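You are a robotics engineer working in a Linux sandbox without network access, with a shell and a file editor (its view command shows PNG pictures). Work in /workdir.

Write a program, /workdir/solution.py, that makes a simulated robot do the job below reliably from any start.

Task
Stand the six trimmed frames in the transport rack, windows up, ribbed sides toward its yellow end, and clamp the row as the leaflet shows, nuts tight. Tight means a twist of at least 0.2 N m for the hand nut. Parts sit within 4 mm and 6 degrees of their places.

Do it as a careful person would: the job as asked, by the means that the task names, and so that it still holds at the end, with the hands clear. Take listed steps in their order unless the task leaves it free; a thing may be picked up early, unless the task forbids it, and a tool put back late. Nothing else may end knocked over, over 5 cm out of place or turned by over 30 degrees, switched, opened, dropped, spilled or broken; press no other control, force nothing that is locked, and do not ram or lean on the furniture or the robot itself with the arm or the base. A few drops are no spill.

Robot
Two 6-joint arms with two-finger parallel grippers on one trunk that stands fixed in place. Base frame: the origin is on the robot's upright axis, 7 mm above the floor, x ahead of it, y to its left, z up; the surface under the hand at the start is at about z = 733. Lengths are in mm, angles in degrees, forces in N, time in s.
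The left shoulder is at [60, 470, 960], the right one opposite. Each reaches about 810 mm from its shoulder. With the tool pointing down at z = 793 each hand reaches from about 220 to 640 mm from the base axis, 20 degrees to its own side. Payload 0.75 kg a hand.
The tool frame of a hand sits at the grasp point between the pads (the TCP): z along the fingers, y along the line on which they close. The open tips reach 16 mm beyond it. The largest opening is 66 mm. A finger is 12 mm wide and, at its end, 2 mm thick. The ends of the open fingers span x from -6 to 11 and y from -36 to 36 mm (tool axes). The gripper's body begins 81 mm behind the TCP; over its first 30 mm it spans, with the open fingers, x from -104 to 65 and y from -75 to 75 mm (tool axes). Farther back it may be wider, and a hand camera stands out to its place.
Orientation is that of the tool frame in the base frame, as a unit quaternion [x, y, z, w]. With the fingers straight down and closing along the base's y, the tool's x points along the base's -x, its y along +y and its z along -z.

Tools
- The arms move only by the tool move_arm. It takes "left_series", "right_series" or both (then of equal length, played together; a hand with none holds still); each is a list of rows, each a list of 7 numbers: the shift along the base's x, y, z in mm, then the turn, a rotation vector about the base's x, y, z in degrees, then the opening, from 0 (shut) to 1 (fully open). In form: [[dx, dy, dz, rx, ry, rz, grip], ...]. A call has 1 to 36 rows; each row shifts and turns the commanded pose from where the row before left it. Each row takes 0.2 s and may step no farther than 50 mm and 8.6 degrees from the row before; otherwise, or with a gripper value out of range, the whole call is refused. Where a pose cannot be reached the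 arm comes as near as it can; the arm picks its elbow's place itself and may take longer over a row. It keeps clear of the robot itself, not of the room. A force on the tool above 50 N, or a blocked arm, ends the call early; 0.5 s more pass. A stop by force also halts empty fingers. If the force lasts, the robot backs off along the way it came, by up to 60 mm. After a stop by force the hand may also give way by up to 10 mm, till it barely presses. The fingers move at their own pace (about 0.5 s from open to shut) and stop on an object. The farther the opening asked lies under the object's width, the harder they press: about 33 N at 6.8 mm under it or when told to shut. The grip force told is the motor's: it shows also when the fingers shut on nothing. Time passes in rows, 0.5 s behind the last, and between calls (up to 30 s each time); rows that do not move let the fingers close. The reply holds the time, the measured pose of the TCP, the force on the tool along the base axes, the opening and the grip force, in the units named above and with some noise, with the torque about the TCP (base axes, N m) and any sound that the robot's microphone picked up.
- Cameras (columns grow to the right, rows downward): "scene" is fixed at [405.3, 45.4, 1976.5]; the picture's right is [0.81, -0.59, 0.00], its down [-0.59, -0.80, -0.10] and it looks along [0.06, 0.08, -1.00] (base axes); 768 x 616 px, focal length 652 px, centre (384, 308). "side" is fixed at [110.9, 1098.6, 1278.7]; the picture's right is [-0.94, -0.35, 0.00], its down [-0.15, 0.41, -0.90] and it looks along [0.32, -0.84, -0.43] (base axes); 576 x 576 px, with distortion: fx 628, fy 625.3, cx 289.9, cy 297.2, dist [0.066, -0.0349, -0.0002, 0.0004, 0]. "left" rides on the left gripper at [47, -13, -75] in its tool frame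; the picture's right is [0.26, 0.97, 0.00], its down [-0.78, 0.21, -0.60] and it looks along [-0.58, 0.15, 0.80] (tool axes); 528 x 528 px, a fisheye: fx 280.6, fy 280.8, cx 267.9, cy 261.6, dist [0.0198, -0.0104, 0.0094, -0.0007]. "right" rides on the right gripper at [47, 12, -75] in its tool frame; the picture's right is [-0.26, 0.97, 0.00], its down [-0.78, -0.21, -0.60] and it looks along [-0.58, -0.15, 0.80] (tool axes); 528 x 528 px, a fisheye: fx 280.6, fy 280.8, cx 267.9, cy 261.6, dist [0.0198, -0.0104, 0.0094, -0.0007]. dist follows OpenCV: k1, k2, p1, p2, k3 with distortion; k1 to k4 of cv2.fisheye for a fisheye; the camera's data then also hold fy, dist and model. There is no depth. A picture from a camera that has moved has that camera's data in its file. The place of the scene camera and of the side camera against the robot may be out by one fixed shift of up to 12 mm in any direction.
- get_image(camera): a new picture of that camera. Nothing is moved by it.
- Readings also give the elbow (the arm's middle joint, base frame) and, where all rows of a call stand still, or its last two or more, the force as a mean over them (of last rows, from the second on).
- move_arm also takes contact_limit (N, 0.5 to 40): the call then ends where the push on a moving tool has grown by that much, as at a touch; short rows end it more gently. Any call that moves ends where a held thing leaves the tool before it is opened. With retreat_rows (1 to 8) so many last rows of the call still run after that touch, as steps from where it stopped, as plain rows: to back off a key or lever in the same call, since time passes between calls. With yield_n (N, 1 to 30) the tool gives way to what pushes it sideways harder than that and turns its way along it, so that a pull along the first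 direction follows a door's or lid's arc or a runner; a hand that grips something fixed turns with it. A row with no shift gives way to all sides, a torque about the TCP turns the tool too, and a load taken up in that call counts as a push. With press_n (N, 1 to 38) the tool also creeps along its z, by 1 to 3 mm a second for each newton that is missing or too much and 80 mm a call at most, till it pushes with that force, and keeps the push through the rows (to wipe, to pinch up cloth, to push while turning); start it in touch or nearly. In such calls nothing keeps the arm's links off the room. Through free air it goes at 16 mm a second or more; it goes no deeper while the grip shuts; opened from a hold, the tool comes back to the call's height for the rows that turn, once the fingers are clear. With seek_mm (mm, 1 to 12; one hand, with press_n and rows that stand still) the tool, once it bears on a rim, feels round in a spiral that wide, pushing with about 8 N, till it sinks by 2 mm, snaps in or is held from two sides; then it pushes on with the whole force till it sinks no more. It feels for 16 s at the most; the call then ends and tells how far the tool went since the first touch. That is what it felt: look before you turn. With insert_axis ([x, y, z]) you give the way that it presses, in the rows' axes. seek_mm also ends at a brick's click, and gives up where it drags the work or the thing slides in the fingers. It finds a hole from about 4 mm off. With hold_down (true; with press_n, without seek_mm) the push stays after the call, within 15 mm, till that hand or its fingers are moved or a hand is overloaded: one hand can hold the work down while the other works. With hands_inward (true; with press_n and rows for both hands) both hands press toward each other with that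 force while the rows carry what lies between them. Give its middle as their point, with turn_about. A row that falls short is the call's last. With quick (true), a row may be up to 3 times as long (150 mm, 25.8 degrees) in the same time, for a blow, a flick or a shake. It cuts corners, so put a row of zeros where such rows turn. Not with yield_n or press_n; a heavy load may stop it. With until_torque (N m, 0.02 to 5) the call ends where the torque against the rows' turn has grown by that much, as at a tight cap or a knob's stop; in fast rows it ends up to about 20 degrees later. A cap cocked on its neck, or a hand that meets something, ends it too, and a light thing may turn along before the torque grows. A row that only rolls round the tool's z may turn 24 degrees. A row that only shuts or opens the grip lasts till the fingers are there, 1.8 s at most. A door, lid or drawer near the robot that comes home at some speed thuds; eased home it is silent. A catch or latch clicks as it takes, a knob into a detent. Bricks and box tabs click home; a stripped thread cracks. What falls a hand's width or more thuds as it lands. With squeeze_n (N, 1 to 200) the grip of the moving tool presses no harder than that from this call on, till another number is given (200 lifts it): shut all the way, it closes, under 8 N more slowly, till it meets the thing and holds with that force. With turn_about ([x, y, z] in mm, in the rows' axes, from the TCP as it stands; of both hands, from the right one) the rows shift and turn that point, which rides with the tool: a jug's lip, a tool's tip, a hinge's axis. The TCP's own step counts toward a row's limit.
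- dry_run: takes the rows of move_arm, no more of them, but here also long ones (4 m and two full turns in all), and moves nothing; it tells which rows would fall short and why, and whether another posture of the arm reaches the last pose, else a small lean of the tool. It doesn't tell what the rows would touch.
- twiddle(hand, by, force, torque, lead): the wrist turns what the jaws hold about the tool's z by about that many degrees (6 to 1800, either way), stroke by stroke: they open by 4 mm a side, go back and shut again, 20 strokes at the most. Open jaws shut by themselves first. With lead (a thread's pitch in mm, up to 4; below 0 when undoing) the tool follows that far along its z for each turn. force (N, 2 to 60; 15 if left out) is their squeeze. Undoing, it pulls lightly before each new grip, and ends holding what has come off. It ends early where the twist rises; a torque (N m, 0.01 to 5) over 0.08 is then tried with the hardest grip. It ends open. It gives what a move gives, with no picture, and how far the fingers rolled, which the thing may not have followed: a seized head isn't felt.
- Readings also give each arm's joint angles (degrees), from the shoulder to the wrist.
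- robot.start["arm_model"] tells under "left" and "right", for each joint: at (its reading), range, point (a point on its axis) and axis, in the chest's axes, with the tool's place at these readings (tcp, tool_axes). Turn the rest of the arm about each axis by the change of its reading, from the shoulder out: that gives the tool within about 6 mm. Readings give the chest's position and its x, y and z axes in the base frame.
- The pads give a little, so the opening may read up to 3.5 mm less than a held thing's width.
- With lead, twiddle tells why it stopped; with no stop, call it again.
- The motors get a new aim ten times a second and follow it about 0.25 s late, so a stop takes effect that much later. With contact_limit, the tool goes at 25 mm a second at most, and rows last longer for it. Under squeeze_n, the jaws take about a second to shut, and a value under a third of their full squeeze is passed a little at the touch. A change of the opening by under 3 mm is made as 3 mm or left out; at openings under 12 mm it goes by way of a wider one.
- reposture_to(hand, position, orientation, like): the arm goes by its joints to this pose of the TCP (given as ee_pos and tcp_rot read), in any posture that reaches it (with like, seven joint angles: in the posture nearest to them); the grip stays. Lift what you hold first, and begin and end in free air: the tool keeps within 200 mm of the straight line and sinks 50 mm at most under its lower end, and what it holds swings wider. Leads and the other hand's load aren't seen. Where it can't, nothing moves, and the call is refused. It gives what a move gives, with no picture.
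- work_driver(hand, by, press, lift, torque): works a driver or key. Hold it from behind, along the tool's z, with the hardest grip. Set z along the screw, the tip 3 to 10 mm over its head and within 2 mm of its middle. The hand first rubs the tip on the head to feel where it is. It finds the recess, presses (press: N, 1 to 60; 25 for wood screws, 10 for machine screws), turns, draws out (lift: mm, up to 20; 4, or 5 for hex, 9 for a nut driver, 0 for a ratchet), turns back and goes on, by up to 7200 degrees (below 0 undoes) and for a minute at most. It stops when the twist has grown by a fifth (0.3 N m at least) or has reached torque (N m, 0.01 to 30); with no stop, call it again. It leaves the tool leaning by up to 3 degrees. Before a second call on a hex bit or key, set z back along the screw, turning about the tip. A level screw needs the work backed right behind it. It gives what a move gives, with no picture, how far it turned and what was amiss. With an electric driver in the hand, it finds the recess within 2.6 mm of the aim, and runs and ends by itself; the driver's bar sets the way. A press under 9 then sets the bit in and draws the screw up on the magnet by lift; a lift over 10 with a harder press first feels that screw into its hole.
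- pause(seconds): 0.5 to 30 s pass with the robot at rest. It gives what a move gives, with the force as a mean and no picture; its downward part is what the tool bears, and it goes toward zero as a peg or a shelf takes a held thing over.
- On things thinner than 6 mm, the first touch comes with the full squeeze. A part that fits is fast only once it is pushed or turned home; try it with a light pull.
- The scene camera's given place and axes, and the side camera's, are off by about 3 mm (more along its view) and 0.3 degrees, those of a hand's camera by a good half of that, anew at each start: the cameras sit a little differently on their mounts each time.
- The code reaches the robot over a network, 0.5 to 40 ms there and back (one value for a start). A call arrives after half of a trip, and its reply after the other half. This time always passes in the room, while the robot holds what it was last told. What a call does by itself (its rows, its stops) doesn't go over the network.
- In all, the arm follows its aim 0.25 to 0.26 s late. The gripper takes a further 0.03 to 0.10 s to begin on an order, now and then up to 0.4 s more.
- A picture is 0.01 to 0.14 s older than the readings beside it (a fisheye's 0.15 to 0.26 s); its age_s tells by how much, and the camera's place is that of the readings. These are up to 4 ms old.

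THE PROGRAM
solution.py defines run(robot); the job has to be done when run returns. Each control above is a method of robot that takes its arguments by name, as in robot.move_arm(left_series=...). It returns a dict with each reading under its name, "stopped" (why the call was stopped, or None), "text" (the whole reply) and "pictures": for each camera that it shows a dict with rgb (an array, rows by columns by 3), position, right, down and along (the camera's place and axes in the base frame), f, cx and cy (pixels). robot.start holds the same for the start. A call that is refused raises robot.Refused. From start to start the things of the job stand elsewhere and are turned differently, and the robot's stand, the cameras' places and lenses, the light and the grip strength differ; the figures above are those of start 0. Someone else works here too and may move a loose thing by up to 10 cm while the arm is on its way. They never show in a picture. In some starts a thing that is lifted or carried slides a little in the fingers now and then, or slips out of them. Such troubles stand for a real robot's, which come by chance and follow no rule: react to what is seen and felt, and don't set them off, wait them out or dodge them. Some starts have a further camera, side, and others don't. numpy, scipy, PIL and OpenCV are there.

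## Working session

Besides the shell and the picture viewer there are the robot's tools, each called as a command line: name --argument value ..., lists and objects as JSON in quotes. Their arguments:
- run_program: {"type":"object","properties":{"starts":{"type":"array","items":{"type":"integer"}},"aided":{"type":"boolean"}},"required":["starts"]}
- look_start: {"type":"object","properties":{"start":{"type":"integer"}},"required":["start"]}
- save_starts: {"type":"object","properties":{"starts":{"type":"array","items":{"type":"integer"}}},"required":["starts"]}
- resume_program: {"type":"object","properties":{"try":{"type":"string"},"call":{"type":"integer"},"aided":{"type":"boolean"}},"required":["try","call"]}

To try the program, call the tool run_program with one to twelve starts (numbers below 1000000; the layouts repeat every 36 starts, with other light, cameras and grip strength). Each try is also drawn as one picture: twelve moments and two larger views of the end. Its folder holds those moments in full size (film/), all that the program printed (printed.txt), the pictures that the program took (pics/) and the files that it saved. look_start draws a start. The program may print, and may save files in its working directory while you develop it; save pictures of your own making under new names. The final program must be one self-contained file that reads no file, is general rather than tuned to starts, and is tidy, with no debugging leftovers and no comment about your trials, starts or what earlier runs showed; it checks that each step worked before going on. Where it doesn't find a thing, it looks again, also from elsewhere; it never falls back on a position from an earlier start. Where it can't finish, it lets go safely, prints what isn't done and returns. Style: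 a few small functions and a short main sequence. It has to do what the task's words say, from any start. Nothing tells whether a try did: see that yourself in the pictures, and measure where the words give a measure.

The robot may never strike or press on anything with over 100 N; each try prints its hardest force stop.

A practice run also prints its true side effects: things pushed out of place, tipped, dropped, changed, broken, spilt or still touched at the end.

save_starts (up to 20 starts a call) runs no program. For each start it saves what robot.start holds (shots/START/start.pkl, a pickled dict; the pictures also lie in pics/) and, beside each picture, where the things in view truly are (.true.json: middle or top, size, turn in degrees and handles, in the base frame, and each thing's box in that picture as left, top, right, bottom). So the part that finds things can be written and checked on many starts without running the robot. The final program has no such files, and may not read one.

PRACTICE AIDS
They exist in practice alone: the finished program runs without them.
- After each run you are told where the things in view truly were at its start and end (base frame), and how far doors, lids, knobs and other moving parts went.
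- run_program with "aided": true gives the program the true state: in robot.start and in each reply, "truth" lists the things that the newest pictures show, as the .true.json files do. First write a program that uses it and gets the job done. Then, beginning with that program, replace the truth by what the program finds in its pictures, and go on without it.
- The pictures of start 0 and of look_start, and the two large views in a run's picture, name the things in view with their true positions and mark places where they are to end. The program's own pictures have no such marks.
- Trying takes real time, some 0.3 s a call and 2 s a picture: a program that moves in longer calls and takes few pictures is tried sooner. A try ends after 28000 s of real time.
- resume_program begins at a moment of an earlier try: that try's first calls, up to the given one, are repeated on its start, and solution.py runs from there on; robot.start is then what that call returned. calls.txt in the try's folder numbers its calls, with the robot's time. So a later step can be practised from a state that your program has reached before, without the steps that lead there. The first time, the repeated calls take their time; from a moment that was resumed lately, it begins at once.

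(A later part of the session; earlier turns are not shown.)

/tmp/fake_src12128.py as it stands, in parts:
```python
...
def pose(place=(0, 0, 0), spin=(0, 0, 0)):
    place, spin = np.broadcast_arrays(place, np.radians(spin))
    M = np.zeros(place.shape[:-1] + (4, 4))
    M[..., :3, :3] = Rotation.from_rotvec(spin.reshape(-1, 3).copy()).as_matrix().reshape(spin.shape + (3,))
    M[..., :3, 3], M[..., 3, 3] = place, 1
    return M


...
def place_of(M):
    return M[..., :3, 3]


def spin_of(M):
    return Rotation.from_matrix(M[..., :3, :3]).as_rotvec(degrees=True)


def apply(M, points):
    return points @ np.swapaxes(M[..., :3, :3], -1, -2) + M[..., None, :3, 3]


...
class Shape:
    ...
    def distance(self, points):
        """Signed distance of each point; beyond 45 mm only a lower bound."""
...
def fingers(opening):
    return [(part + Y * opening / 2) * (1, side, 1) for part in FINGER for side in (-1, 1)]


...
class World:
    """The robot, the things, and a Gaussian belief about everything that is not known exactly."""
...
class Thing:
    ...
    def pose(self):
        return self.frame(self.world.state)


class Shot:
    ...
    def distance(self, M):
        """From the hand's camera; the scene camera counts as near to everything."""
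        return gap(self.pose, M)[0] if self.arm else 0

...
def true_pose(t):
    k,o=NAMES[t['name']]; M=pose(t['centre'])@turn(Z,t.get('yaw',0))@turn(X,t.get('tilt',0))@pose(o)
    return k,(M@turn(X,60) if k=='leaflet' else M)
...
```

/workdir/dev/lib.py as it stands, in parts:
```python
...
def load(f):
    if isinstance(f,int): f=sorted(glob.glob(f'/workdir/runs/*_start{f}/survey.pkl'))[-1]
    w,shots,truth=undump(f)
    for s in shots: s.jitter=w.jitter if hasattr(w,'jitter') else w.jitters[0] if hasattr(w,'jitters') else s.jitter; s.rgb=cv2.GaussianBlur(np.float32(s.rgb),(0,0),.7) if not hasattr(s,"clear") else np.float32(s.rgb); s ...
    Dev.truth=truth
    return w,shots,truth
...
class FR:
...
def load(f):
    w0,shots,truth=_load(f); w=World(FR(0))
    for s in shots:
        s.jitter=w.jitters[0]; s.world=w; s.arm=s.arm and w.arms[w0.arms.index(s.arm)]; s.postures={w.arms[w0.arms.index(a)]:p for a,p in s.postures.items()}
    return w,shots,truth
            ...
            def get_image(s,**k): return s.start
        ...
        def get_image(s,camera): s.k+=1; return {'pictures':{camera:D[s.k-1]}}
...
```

View /tmp/m.png

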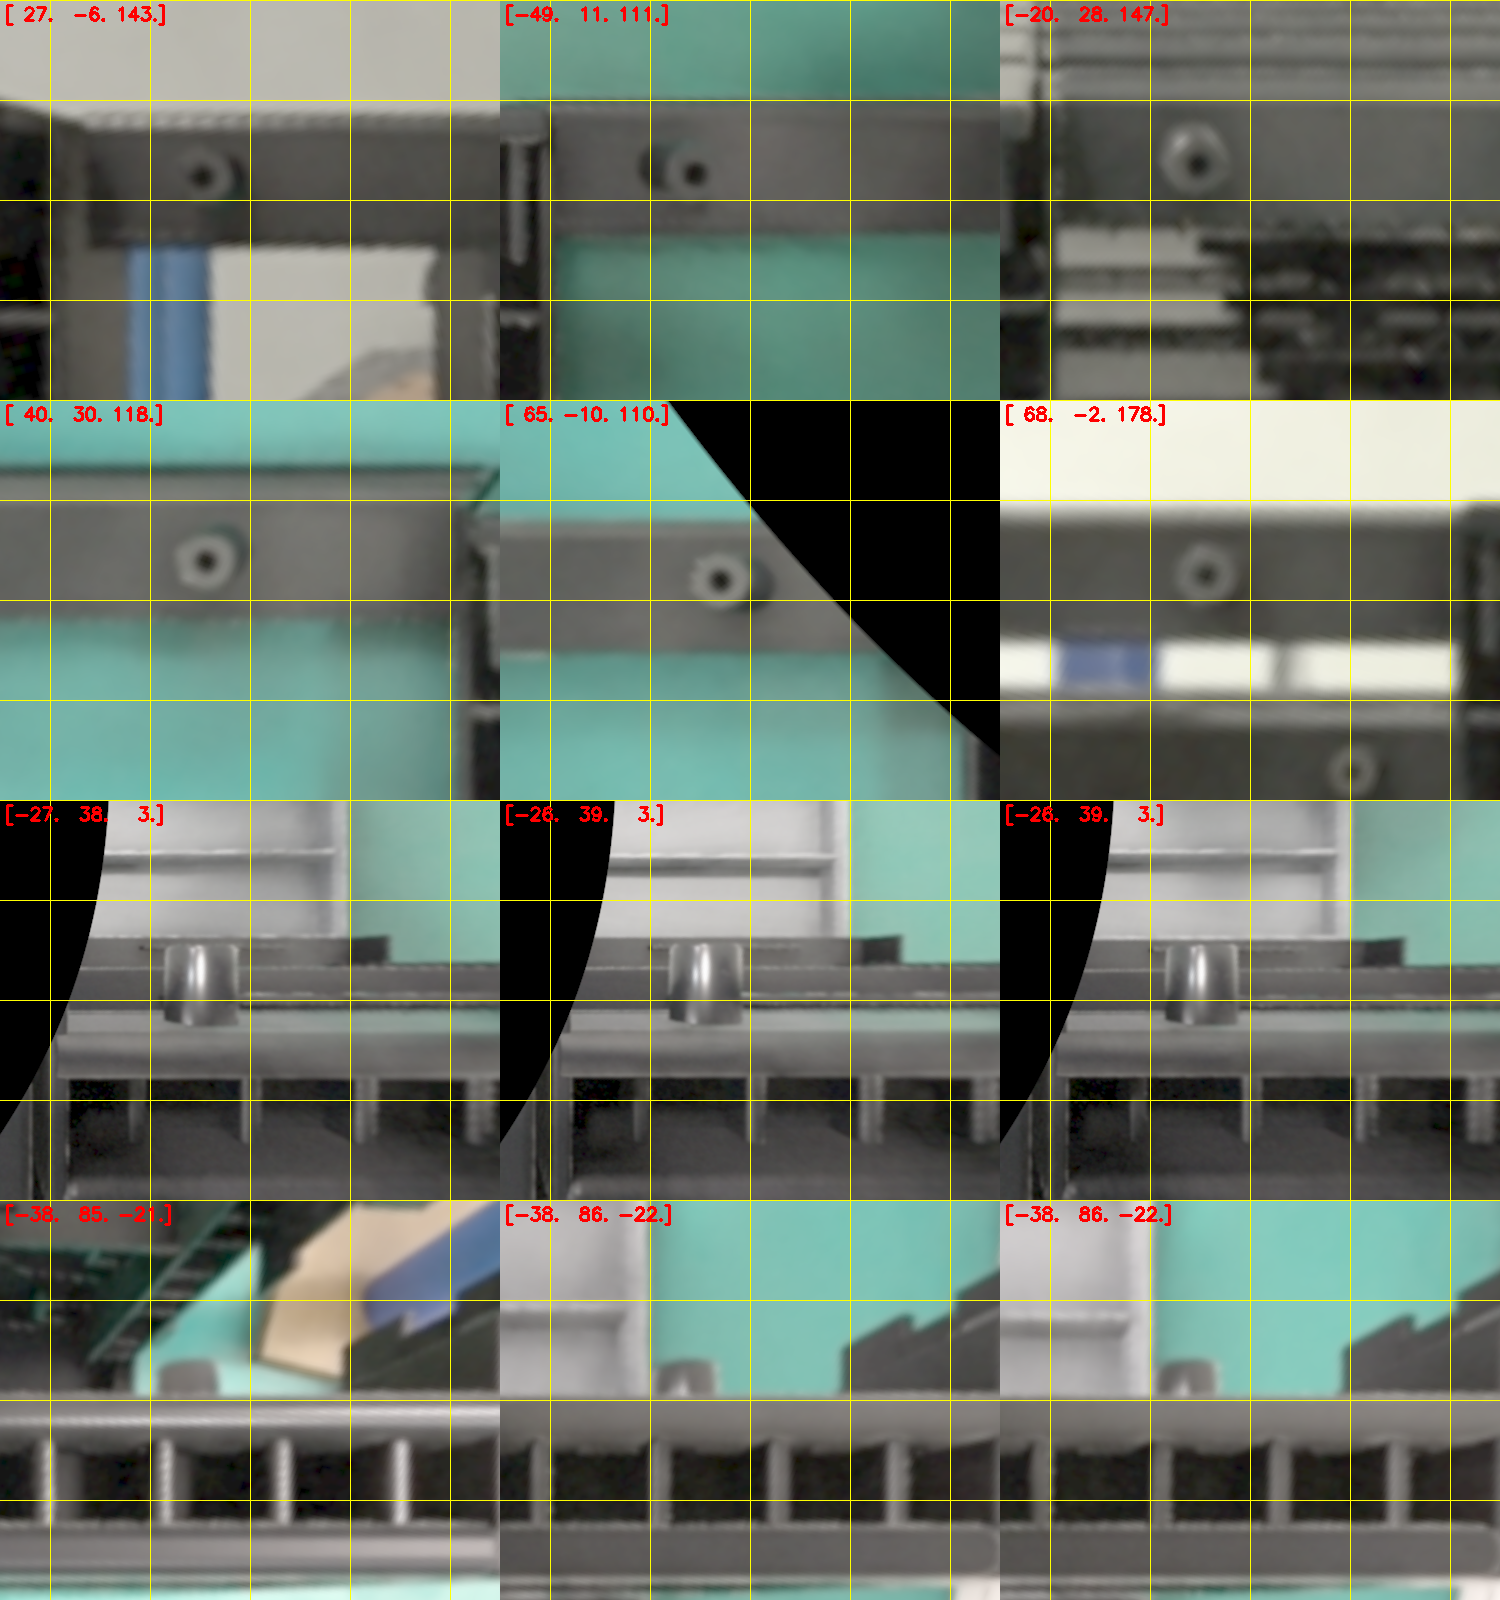

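```bash
cd /workdir && cat > /tmp/a.py <<'E'
exec(open('/workdir/dev/lib.py').read())
G=GRASPS['frame']; S=SHAPES['frame']
def boss(M):
    o=[]
    for b in (-60,67.5,5),(50,67.5,5),(-80,74,10),(80,74,10):
        x,y,z=apply(inv(M),np.array([b]))[0]; o.append(abs(x)-np.interp(z,[-72,-48,-8,16,40],[26,29,13,6,-20])-3)
    return np.array(o)
out={}
for M,wd,c in zip(*G):
    if wd==16: 
        p=place_of(M@pose(9*Z)).round(); t=round(np.degrees(np.arctan2(M[0,2],-M[1,2]))); sw=min(S.distance(apply(M@pose(-d*Z),np.vstack(fingers(22)))).min() for d in range(0,46,3))
        out.setdefault(tuple(p[:2]),{})[t]='%d:%.0f/%.0f/%.1f'%(t,boss(M)[:2].min(),boss(M)[2:].min(),sw)
for k,v in out.items(): print(k[0],k[1],*[v[t] for t in sorted(v)])
w=World(FR(0))
for r,n,c,yaw in ('413','081',(498,311,823),5),('415','080',(454,205,808),18),('418','078',(456,202,818),8):
    d=json.load(open(f'/workdir/runs/032_start{r}/pics/{n}_left.json')); M=pose(d['position'],spin_of(np.transpose([d['right'],d['down'],d['along']])))@inv(w.arms[0].mount)@pose(45*Z)
    g=inv(true_pose(dict(name='trimmed frame',centre=c,yaw=yaw,tilt=90))[1])@M; print(r,place_of(g@pose(9*Z)),np.degrees(np.arctan2(g[0,2],-g[1,2])))
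E
python3 /tmp/a.py; cat runs/031*/log.txt | grep "TAKE frame" | sed -E 's/.*(left|right) at/ /; s/ y\[.*//; s/ +/ /g; s/\[ /[/g' | awk '{print}' | grep -E "(57|67)\. " | sed -E 's/z\[[^ ]+ [^ ]+ /z /' | sort | uniq -c | sort -rn | head -30
```

```text
-35.0 57.0 -40:18/46/2.8 -30:17/39/2.8 -20:16/37/2.8 -10:14/34/2.8 0:11/29/2.8 10:7/22/2.8 20:3/15/2.8 30:-1/6/2.8
-35.0 67.0 -50:20/40/2.8 -40:20/48/2.8 -30:18/44/2.8 -20:16/38/2.8 -10:15/35/2.8 0:14/32/2.8 10:12/28/2.8 20:10/22/2.8 30:7/15/2.8 40:3/7/2.8
0.0 57.0 -50:-3/8/2.8 -40:6/19/2.8 -30:15/30/2.8 -20:23/43/2.8 -10:31/54/2.8 0:36/64/2.8 10:40/54/2.8 20:31/43/2.8 30:22/30/2.8 40:11/19/2.8 50:0/8/2.8
0.0 67.0 -60:-2/4/2.8 -50:7/15/2.8 -40:16/25/2.8 -30:24/38/2.8 -20:31/50/2.8 -10:35/60/2.8 0:39/67/2.8 10:42/60/2.8 20:39/50/2.8 30:30/38/2.8 40:21/25/2.8 50:10/15/2.8 60:-1/4/2.8
25.0 57.0 -40:-6/3/2.8 -30:-1/13/2.8 -20:3/23/2.8 -10:7/31/2.8 0:11/39/2.8 10:14/44/2.8 20:16/47/2.8 30:17/52/2.8 40:18/40/2.8 50:16/25/2.8
25.0 67.0 -50:-1/2/2.8 -40:3/12/2.8 -30:7/22/2.8 -20:10/30/2.8 -10:12/37/2.8 0:14/42/2.8 10:15/45/2.8 20:16/51/2.8 30:18/56/2.8 40:20/46/2.8 50:20/33/2.8
413 [  2.29  52.05 -17.92] 28.19060603860087
415 [ 0.43 59.1  -4.42] 31.710663453023198
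418 [ 1.1  55.02 -9.24] 19.879096609388913
     18  [0. 57. -10.] z -0.9]
      5  [0. 57. -10.] z -1. ]
      5  [-35. 67. -10.] z -0.8]
      4  [25. 57. -10.] z -0.9]
      3  [25. 57. -10.] z -0.8]
      2  [25. 67. -10.] z -0.8]
      2  [0. 57. -10.] z -1.]
      2  [0. 57. -10.] z -0.8]
      2  [-35. 57. -10.] z -0.9]
      2  [-35. 57. -10.] z -0.6]
      1  [25. 67. -10.] z -0.9]
      1  [25. 67. -10.] z -0.7]
      1  [25. 67. -10.] z -0.5]
      1  [25. 57. -10.] z -1.]
      1  [25. 57. -10.] z -1. ]
      1  [0. 67. -10.] z -0.8]
      1  [-35. 67. -10.] z -0.6]
      1  [-35. 67. -10.] z -0.5]
      1  [-35. 57. -10.] z -0.7]
      1  [-0. 67. -10.] z -0.8]
      1  [-0. 57. -10.] z -0.9]
```

resume_program --try "032_start413" --call 99 --aided true

```text
start 413: the program ran to its end; ended at 174 s after 4 calls; force stops 0; side effects: row frame is still touched; picture: runs/036_start413/film.png
truly, at the start (base frame, mm): transport rack middle [561.0, 67.0, 843.0], turned -97.0 degrees; trimmed frame middle [498.0, 311.0, 823.0], turned 5.0 degrees; trimmed frame middle [575.0, 373.0, 823.0], turned -179.0 degrees; trimmed frame middle [568.0, 446.0, 823.0], turned -2.0 degrees; trimmed frame middle [566.0, 537.0, 823.0], turned -172.0 degrees; trimmed frame middle [386.0, -390.0, 766.0], turned -108.0 degrees; trimmed frame middle [672.0, -322.0, 766.0], turned -46.0 degrees; foam pad middle [375.0, 180.0, 793.0], turned 1.0 degrees; spacer tube middle [301.0, 459.0, 836.0], turned -79.0 degrees; foam pad middle [398.0, -108.0, 793.0], turned 4.0 degrees; spacer tube middle [312.0, 400.0, 836.0], turned -79.0 degrees; hold-down bar middle [313.0, -12.0, 756.0], turned 88.0 degrees; hand nut middle [322.0, 243.0, 756.0],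 turned 85.0 degrees; hand nut middle [334.0, 555.0, 756.0], turned -99.0 degrees; peg board middle [306.0, 430.0, 768.0], turned -79.0 degrees
truly, at the end (base frame, mm): transport rack middle [561.0, 67.0, 843.0], turned -97.0 degrees; trimmed frame middle [566.0, 178.0, 837.0], turned -7.0 degrees; trimmed frame middle [575.0, 373.0, 823.0], turned -179.0 degrees; trimmed frame middle [568.0, 446.0, 823.0], turned -2.0 degrees; trimmed frame middle [566.0, 537.0, 823.0], turned -172.0 degrees; trimmed frame middle [386.0, -390.0, 766.0], turned -108.0 degrees; trimmed frame middle [672.0, -322.0, 766.0], turned -46.0 degrees; foam pad middle [375.0, 180.0, 793.0], turned 1.0 degrees; spacer tube middle [301.0, 459.0, 836.0], turned -79.0 degrees; foam pad middle [398.0, -108.0, 793.0], turned 4.0 degrees; spacer tube middle [312.0, 400.0, 836.0], turned -79.0 degrees; hold-down bar middle [313.0, -12.0, 756.0], turned 88.0 degrees; hand nut middle [322.0, 243.0, 756.0], turned 85.0 degrees; hand nut middle [334.0, 555.0, 756.0], turned -99.0 degrees; leaflet middle [833.0, 70.0, 881.0], turned -86.0 degrees; peg board middle [306.0, 430.0, 768.0], turned -79.0 degrees
 {'left_ee_pos': [572.9, 188.2, 896.0], 'left_opening': 36.3, 'right_ee_pos': [509.1, 46.4, 918.5], 'right_opening': 66.0, 'stopped': None}
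('trimmed frame', [566.0, 178.0, 837.0], -7.0, 85)
```

resume_program --try "032_start413" --call 100 --aided true

```text
start 413: the program ran to its end; ended at 177 s after 4 calls; force stops 0; side effects: row frame is still touched; picture: runs/037_start413/film.png
truly, at the start (base frame, mm): transport rack middle [561.0, 67.0, 843.0], turned -97.0 degrees; trimmed frame middle [498.0, 311.0, 823.0], turned 5.0 degrees; trimmed frame middle [575.0, 373.0, 823.0], turned -179.0 degrees; trimmed frame middle [568.0, 446.0, 823.0], turned -2.0 degrees; trimmed frame middle [566.0, 537.0, 823.0], turned -172.0 degrees; trimmed frame middle [386.0, -390.0, 766.0], turned -108.0 degrees; trimmed frame middle [672.0, -322.0, 766.0], turned -46.0 degrees; foam pad middle [375.0, 180.0, 793.0], turned 1.0 degrees; spacer tube middle [301.0, 459.0, 836.0], turned -79.0 degrees; foam pad middle [398.0, -108.0, 793.0], turned 4.0 degrees; spacer tube middle [312.0, 400.0, 836.0], turned -79.0 degrees; hold-down bar middle [313.0, -12.0, 756.0], turned 88.0 degrees; hand nut middle [322.0, 243.0, 756.0], turned 85.0 degrees; hand nut middle [334.0, 555.0, 756.0], turned -99.0 degrees; peg board middle [306.0, 430.0, 768.0], turned -79.0 degrees
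truly, at the end (base frame, mm): transport rack middle [561.0, 67.0, 843.0], turned -97.0 degrees; trimmed frame middle [551.0, 196.0, 870.0], turned -1.0 degrees; trimmed frame middle [575.0, 373.0, 823.0], turned -179.0 degrees; trimmed frame middle [568.0, 446.0, 823.0], turned -2.0 degrees; trimmed frame middle [566.0, 537.0, 823.0], turned -172.0 degrees; trimmed frame middle [386.0, -390.0, 766.0], turned -108.0 degrees; trimmed frame middle [672.0, -322.0, 766.0], turned -46.0 degrees; foam pad middle [375.0, 180.0, 793.0], turned 1.0 degrees; spacer tube middle [301.0, 459.0, 836.0], turned -79.0 degrees; foam pad middle [398.0, -108.0, 793.0], turned 4.0 degrees; spacer tube middle [312.0, 400.0, 836.0], turned -79.0 degrees; hold-down bar middle [313.0, -12.0, 756.0], turned 88.0 degrees; hand nut middle [322.0, 243.0, 756.0], turned 85.0 degrees; hand nut middle [334.0, 555.0, 756.0], turned -99.0 degrees; leaflet middle [833.0, 70.0, 881.0], turned -86.0 degrees; peg board middle [306.0, 430.0, 768.0], turned -79.0 degrees
 {'left_ee_pos': [550.1, 190.4, 932.9], 'left_opening': 36.3, 'right_ee_pos': [509.2, 46.1, 918.6], 'right_opening': 66.0, 'stopped': None}
('trimmed frame', [551.0, 196.0, 870.0], -1.0, 101)
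```

```bash
cd /workdir; ls runs | tail -4; python3 - <<'E'
import cv2,glob,numpy as np
rows=[]
for r in sorted(glob.glob('/workdir/runs/03[4-9]_start413')):
    F=[sorted(glob.glob(r+'/pics/*_%s.png'%c)) for c in('left','right')]
    if all(F): rows.append(np.hstack([cv2.resize((255*(cv2.imread(f[-1])/255)**.55).astype(np.uint8),(800,800),interpolation=cv2.INTER_CUBIC) for f in F])); print(r)
cv2.imwrite('/tmp/m.png',np.vstack(rows))
E
```

```text
032_start426
033_start419
036_start413
037_start413
/workdir/runs/036_start413
/workdir/runs/037_start413
```

View /tmp/m.png

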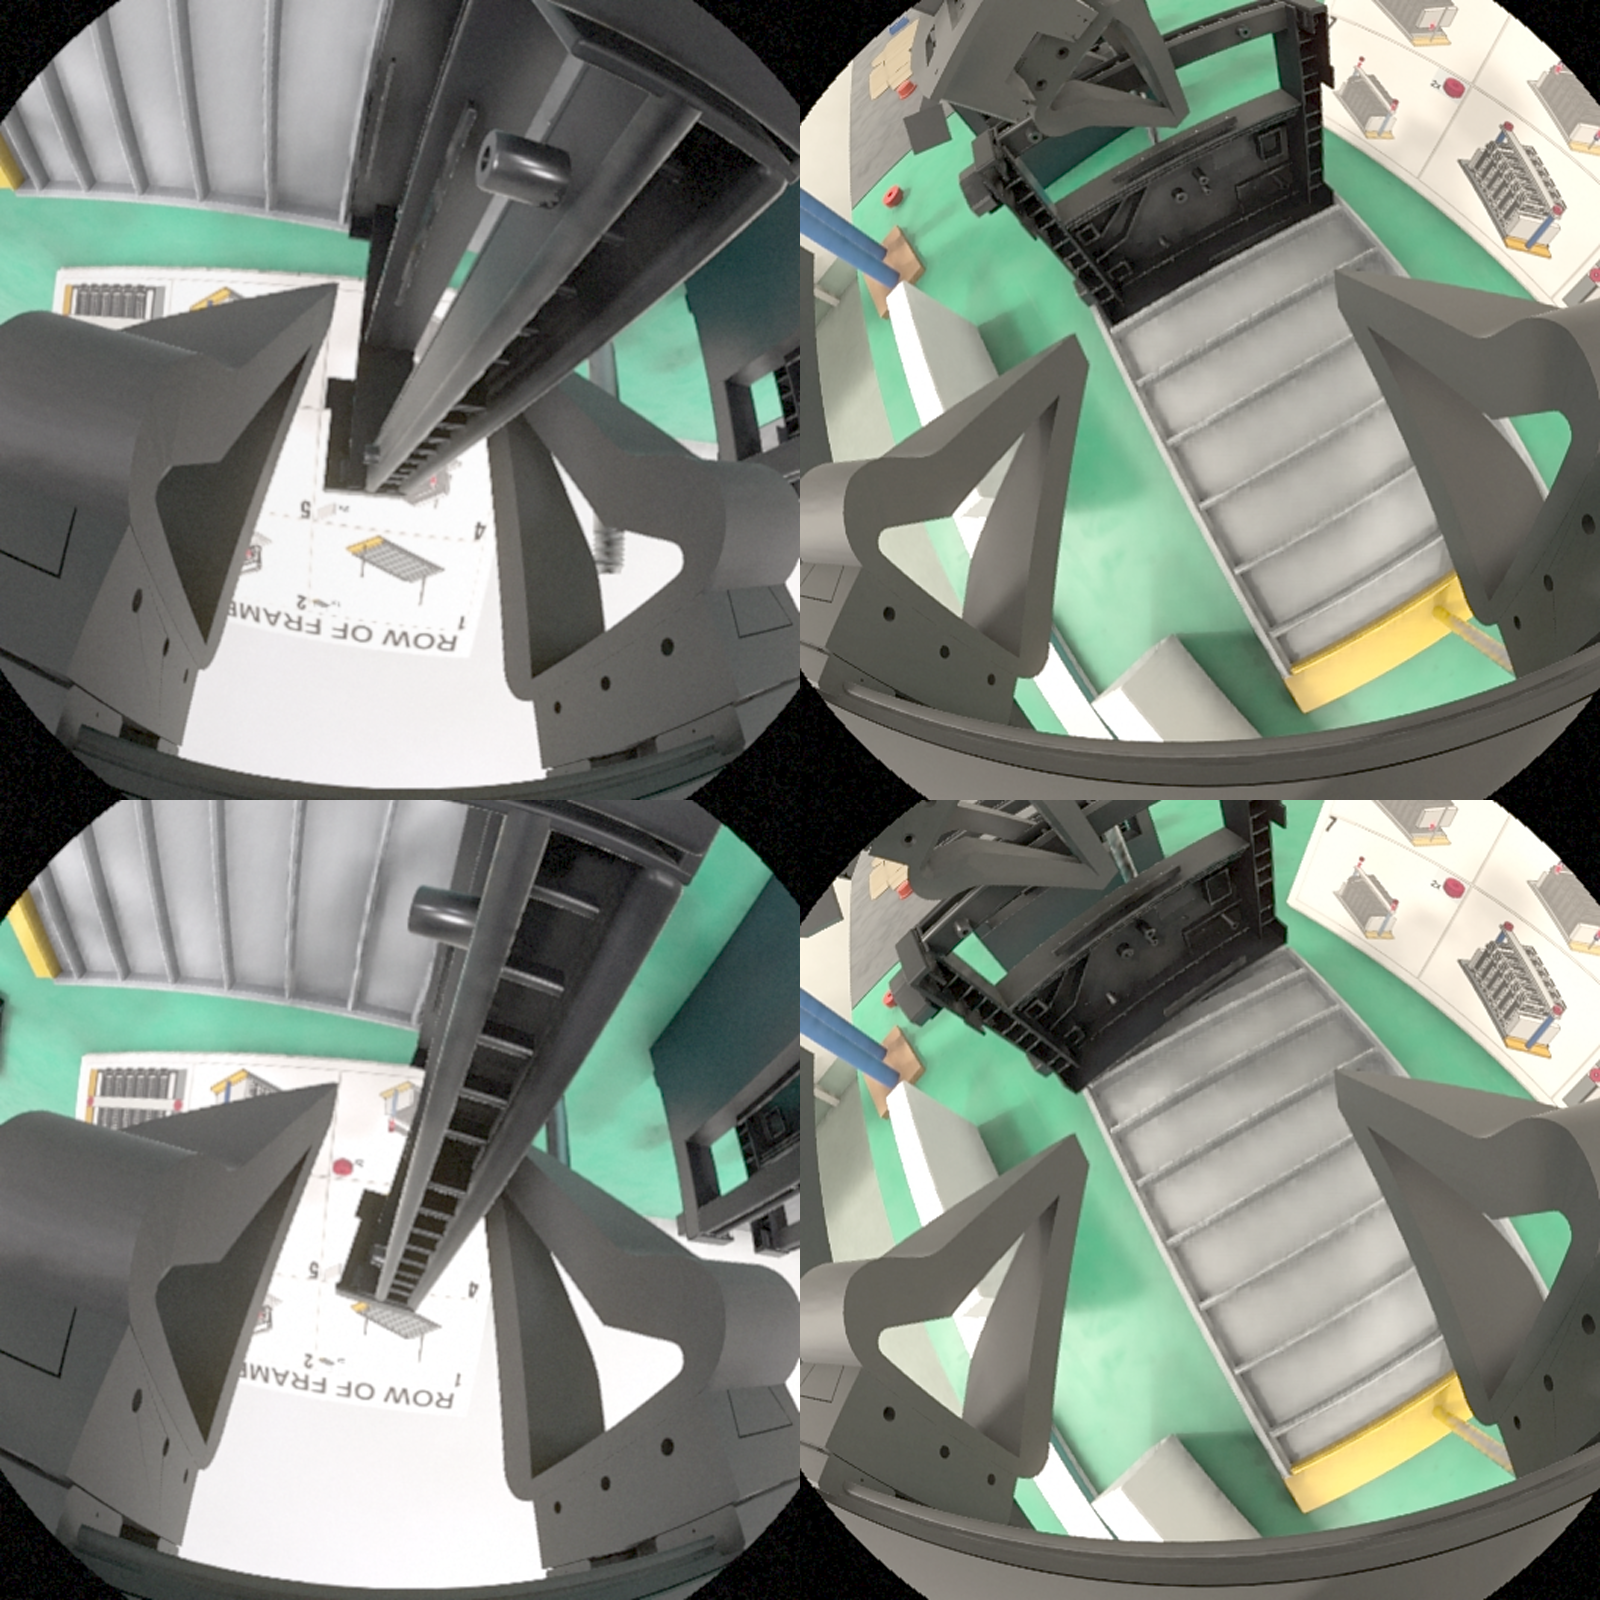

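```bash
cd /workdir && cat > solution.py <<'E'
def run(robot):
    def show(r,tag):
        t=[t for t in robot.get_image(camera='left')['truth'] if 'frame' in t['name'] and 100<t['centre'][1]<260]
        print(tag,r['left_ee_pos'],r['left_opening'],r['left_finger_force'],r['left_ft_force'],[(t['centre'],t.get('yaw'),t.get('tilt')) for t in t])
    show(robot.start,'start'); robot.get_image(camera='right')
    for o in (13,16,19,22,28,36):
        show(robot.move_arm(left_series=[[0,0,0,0,0,0,o/66]]*3),o)
E
cat runs/031*/log.txt | grep -A3 "TAKE frame" | grep -E "TAKE|taken" | sed -E 's/.*(left|right) at/ /; s/ y\[.*//; s/.*taken//; s/ +/ /g; s/\[ /[/g' | paste - - | grep " 57\. " | sort | cut -c1-110
```

```text
 [-35. 57. -10.] z[0.3 0.6 -0.7]	 open 16.0 off [-0.6 -1.4 0.3] [0.1 -0.1 -0. ]
 [-35. 57. -10.] z[0.4 0.7 -0.6]	 open 16.0 off [-1.2 0.4 -0.2] [-0.5 0.3 -0.2]
 [-35. 57. -10.] z[0.4 0.7 -0.6]	 open 16.0 off [-1.3 0.1 0.2] [-0.1 0.1 -0.3]
 [0. 57. -10.] z[-0. 0. -1.]	 open 14.7 off [0.1 -0.2 1.3] [0. -0.1 -0.2]
 [0. 57. -10.] z[-0.1 -0.4 -0.9]	 open 15.9 off [1. 0.1 -0.8] [-0.1 -0.3 -0.2]
 [0. 57. -10.] z[-0.2 0. -1. ]	 open 14.7 off [1. -0.4 1.3] [-0.4 -0.3 -0.1]
 [0. 57. -10.] z[-0.3 -0. -0.9]	 open 15.9 off [0.4 0.3 1.3] [-0.5 -0.1 0.1]
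 [0. 57. -10.] z[-0.5 0.1 -0.9]	 open 16.1 off [-0.2 0.2 0.7] [0. 0.1 -0.3]
 [0. 57. -10.] z[0. 0. -1.]	 open 15.3 off [-0.2 0.6 -0.3] [-0.3 -0.1 -0.3]
 [0. 57. -10.] z[0.2 -0. -1. ]	 open 14.7 off [0. -0.2 0.9] [-0.1 0.1 0. ]
 [0. 57. -10.] z[0.2 0. -1. ]	 open 15.0 off [0.7 -0.5 0.5] [-0.2 0.3 -0.3]
 [0. 57. -10.] z[0.2 0.1 -1. ]	 open 14.7 off [0.9 -0.2 0.4] [0.1 -0. -0. ]
 [0. 57. -10.] z[0.3 -0. -0.9]	 open 15.0 off [-1.2 -0.3 0.9] [-0.3 0.1 0.2]
 [0. 57. -10.] z[0.3 -0. -0.9]	 open 15.9 off [-0.3 -0.5 0. ] [-0.3 0.4 -0.1]
 [0. 57. -10.] z[0.3 -0.1 -0.9]	 open 15.3 off [-0.1 -0.2 -0.3] [0.5 0.4 -0.3]
 [0. 57. -10.] z[0.3 0. -0.9]	 open 15.2 off [0.2 -0.4 1. ] [-0. 0.3 0.3]
 [0. 57. -10.] z[0.3 0.1 -0.9]	 open 15.2 off [-1. 0.2 0.2] [-0.1 0.2 -0.3]
 [0. 57. -10.] z[0.3 0.1 -0.9]	 open 15.2 off [0.7 -0.5 -0.3] [0.2 0.2 -0.4]
 [0. 57. -10.] z[0.5 -0.1 -0.9]	 [0. 57. -10.] z[0.6 -0.1 -0.8]
 [0. 57. -10.] z[0.5 -0.1 -0.9]	 open 15.1 off [-0.8 -1. -0.2] [0.2 0.4 -0. ]
 [0. 57. -10.] z[0.5 -0.1 -0.9]	 open 15.3 off [0.5 -0.4 -0.8] [-0.1 0.2 -0.3]
 [0. 57. -10.] z[0.5 -0.1 -0.9]	 open 15.9 off [-0.5 -0.4 -1.6] [-0. 0.1 -0.1]
 [0. 57. -10.] z[0.5 0.1 -0.9]	 open 15.9 off [-1.8 -0.9 -1.2] [0.1 -0.3 0.2]
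 [0. 57. -10.] z[0.5 0.1 -0.9]	 open 16.0 off [-0.3 -0.6 -0.2] [0.3 0.3 0.5]
 [0. 57. -10.] z[0.5 0.1 -0.9]	 open 16.1 off [-1.4 -0.5 -2.2] [0.1 -0.4 -0.6]
 [0. 57. -10.] z[0.6 -0.2 -0.8]	 open 16.0 off [-1.2 -0.2 -0.9] [0.2 0.1 -0.4]
 [25. 57. -10.] z[0. -0. -1.]	 open 14.5 off [0.7 0.1 1.3] [0.2 0.2 -0.2]
 [25. 57. -10.] z[0.2 0. -1. ]	 [0. 68. -7.] z[0.5 -0.8 -0. ]
 [25. 57. -10.] z[0.5 0. -0.9]	 open 15.0 off [-0.5 -0. 0.6] [0.2 -0.1 -0.5]
 [25. 57. -10.] z[0.5 0.1 -0.9]	 open 15.0 off [-0.3 -0. 0.3] [0.3 0.3 -0.6]
 [25. 57. -10.] z[0.5 0.1 -0.9]	 open 15.2 off [0.3 -0.1 0.1] [-0.2 0.1 -0.1]
 [25. 57. -10.] z[0.5 0.2 -0.9]	 open 15.9 off [0.4 0. 1.3] [0.3 0. 0.1]
 [25. 57. -10.] z[0.6 -0.1 -0.8]	 open 15.1 off [0.2 0.7 0.1] [0.6 0.3 -0.8]
 [25. 57. -10.] z[0.6 0.2 -0.8]	 open 16.0 off [-0.7 0.2 -0.8] [-0.5 0.4 0.1]
 [25. 57. -10.] z[0.6 0.3 -0.8]	 open 15.9 off [-1. -0. -0.1] [0.1 -0.2 -0. ]
 open 13.9 off [1.3 0.9 0.7] [0.1 -0.1 0.1]	 [-35. 57. -10.] z[0.5 -0. -0.9]
 open 14.0 off [0.3 -0.2 -0.9] [-0.2 0.2 0. ]	 [0. 57. -10.] z[0.5 0. -0.9]
 open 14.5 off [0.3 -1.2 1.4] [0. -0.1 0.3]	 [-35. 57. -10.] z[0.5 -0. -0.9]
 open 14.9 off [-0.3 -1. 1.1] [-1.6 -0.1 0.8]	 [0. 57. -10.] z[0.2 -0. -1. ]
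 open 14.9 off [0.5 0.2 -0.6] [-0.3 0.1 0.1]	 [-0. 57. -10.] z[0. 0.5 -0.9]
 open 15.8 off [-1.2 -0.8 -1. ] [-0.5 0.3 -0.2]	 [0. 57. -10.] z[0.5 0.1 -0.9]
```

resume_program --try "032_start413" --call 98 --aided true

```text
start 413: the program ran to its end; ended at 180 s after 14 calls; force stops 0; side effects: none; picture: runs/038_start413/film.png
truly, at the start (base frame, mm): transport rack middle [561.0, 67.0, 843.0], turned -97.0 degrees; trimmed frame middle [498.0, 311.0, 823.0], turned 5.0 degrees; trimmed frame middle [575.0, 373.0, 823.0], turned -179.0 degrees; trimmed frame middle [568.0, 446.0, 823.0], turned -2.0 degrees; trimmed frame middle [566.0, 537.0, 823.0], turned -172.0 degrees; trimmed frame middle [386.0, -390.0, 766.0], turned -108.0 degrees; trimmed frame middle [672.0, -322.0, 766.0], turned -46.0 degrees; foam pad middle [375.0, 180.0, 793.0], turned 1.0 degrees; spacer tube middle [301.0, 459.0, 836.0], turned -79.0 degrees; foam pad middle [398.0, -108.0, 793.0], turned 4.0 degrees; spacer tube middle [312.0, 400.0, 836.0], turned -79.0 degrees; hold-down bar middle [313.0, -12.0, 756.0], turned 88.0 degrees; hand nut middle [322.0, 243.0, 756.0], turned 85.0 degrees; hand nut middle [334.0, 555.0, 756.0], turned -99.0 degrees; peg board middle [306.0, 430.0, 768.0], turned -79.0 degrees
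truly, at the end (base frame, mm): transport rack middle [561.0, 67.0, 843.0], turned -97.0 degrees; trimmed frame middle [566.0, 171.0, 836.0], turned -7.0 degrees; trimmed frame middle [575.0, 373.0, 823.0], turned -179.0 degrees; trimmed frame middle [568.0, 446.0, 823.0], turned -2.0 degrees; trimmed frame middle [566.0, 537.0, 823.0], turned -172.0 degrees; trimmed frame middle [386.0, -390.0, 766.0], turned -108.0 degrees; trimmed frame middle [672.0, -322.0, 766.0], turned -46.0 degrees; foam pad middle [375.0, 180.0, 793.0], turned 1.0 degrees; spacer tube middle [301.0, 459.0, 836.0], turned -79.0 degrees; foam pad middle [398.0, -108.0, 793.0], turned 4.0 degrees; spacer tube middle [312.0, 400.0, 836.0], turned -79.0 degrees; hold-down bar middle [313.0, -12.0, 756.0], turned 88.0 degrees; hand nut middle [322.0, 243.0, 756.0], turned 85.0 degrees; hand nut middle [334.0, 555.0, 756.0], turned -99.0 degrees; leaflet middle [833.0, 70.0, 881.0], turned -86.0 degrees; peg board middle [306.0, 430.0, 768.0], turned -79.0 degrees
start [573.5, 188.2, 896.4] 15.3 33.3 [0.5, -1.4, 7.4] [([566.0, 172.0, 836.0], -7.0, 90)]
13 [573.7, 188.2, 896.2] 15.3 13.5 [1.8, -1.1, 1.2] [([566.0, 172.0, 836.0], -7.0, 90)]
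16 [573.6, 188.1, 896.2] 16.2 0.1 [-1.0, 0.7, -1.4] [([566.0, 172.0, 836.0], -7.0, 90)]
19 [574.0, 188.5, 896.4] 19.4 0.0 [-1.2, 1.7, -0.6] [([566.0, 171.0, 836.0], -7.0, 90)]
22 [573.7, 188.2, 896.3] 22.4 0.0 [1.2, -1.7, 0.2] [([566.0, 171.0, 836.0], -7.0, 90)]
28 [574.0, 188.4, 896.5] 28.3 0.0 [-1.5, 2.5, -1.1] [([566.0, 171.0, 836.0], -7.0, 90)]
36 [573.8, 188.2, 896.4] 36.3 0.0 [0.8, -1.1, -0.3] [([566.0, 171.0, 836.0], -7.0, 90)]
```

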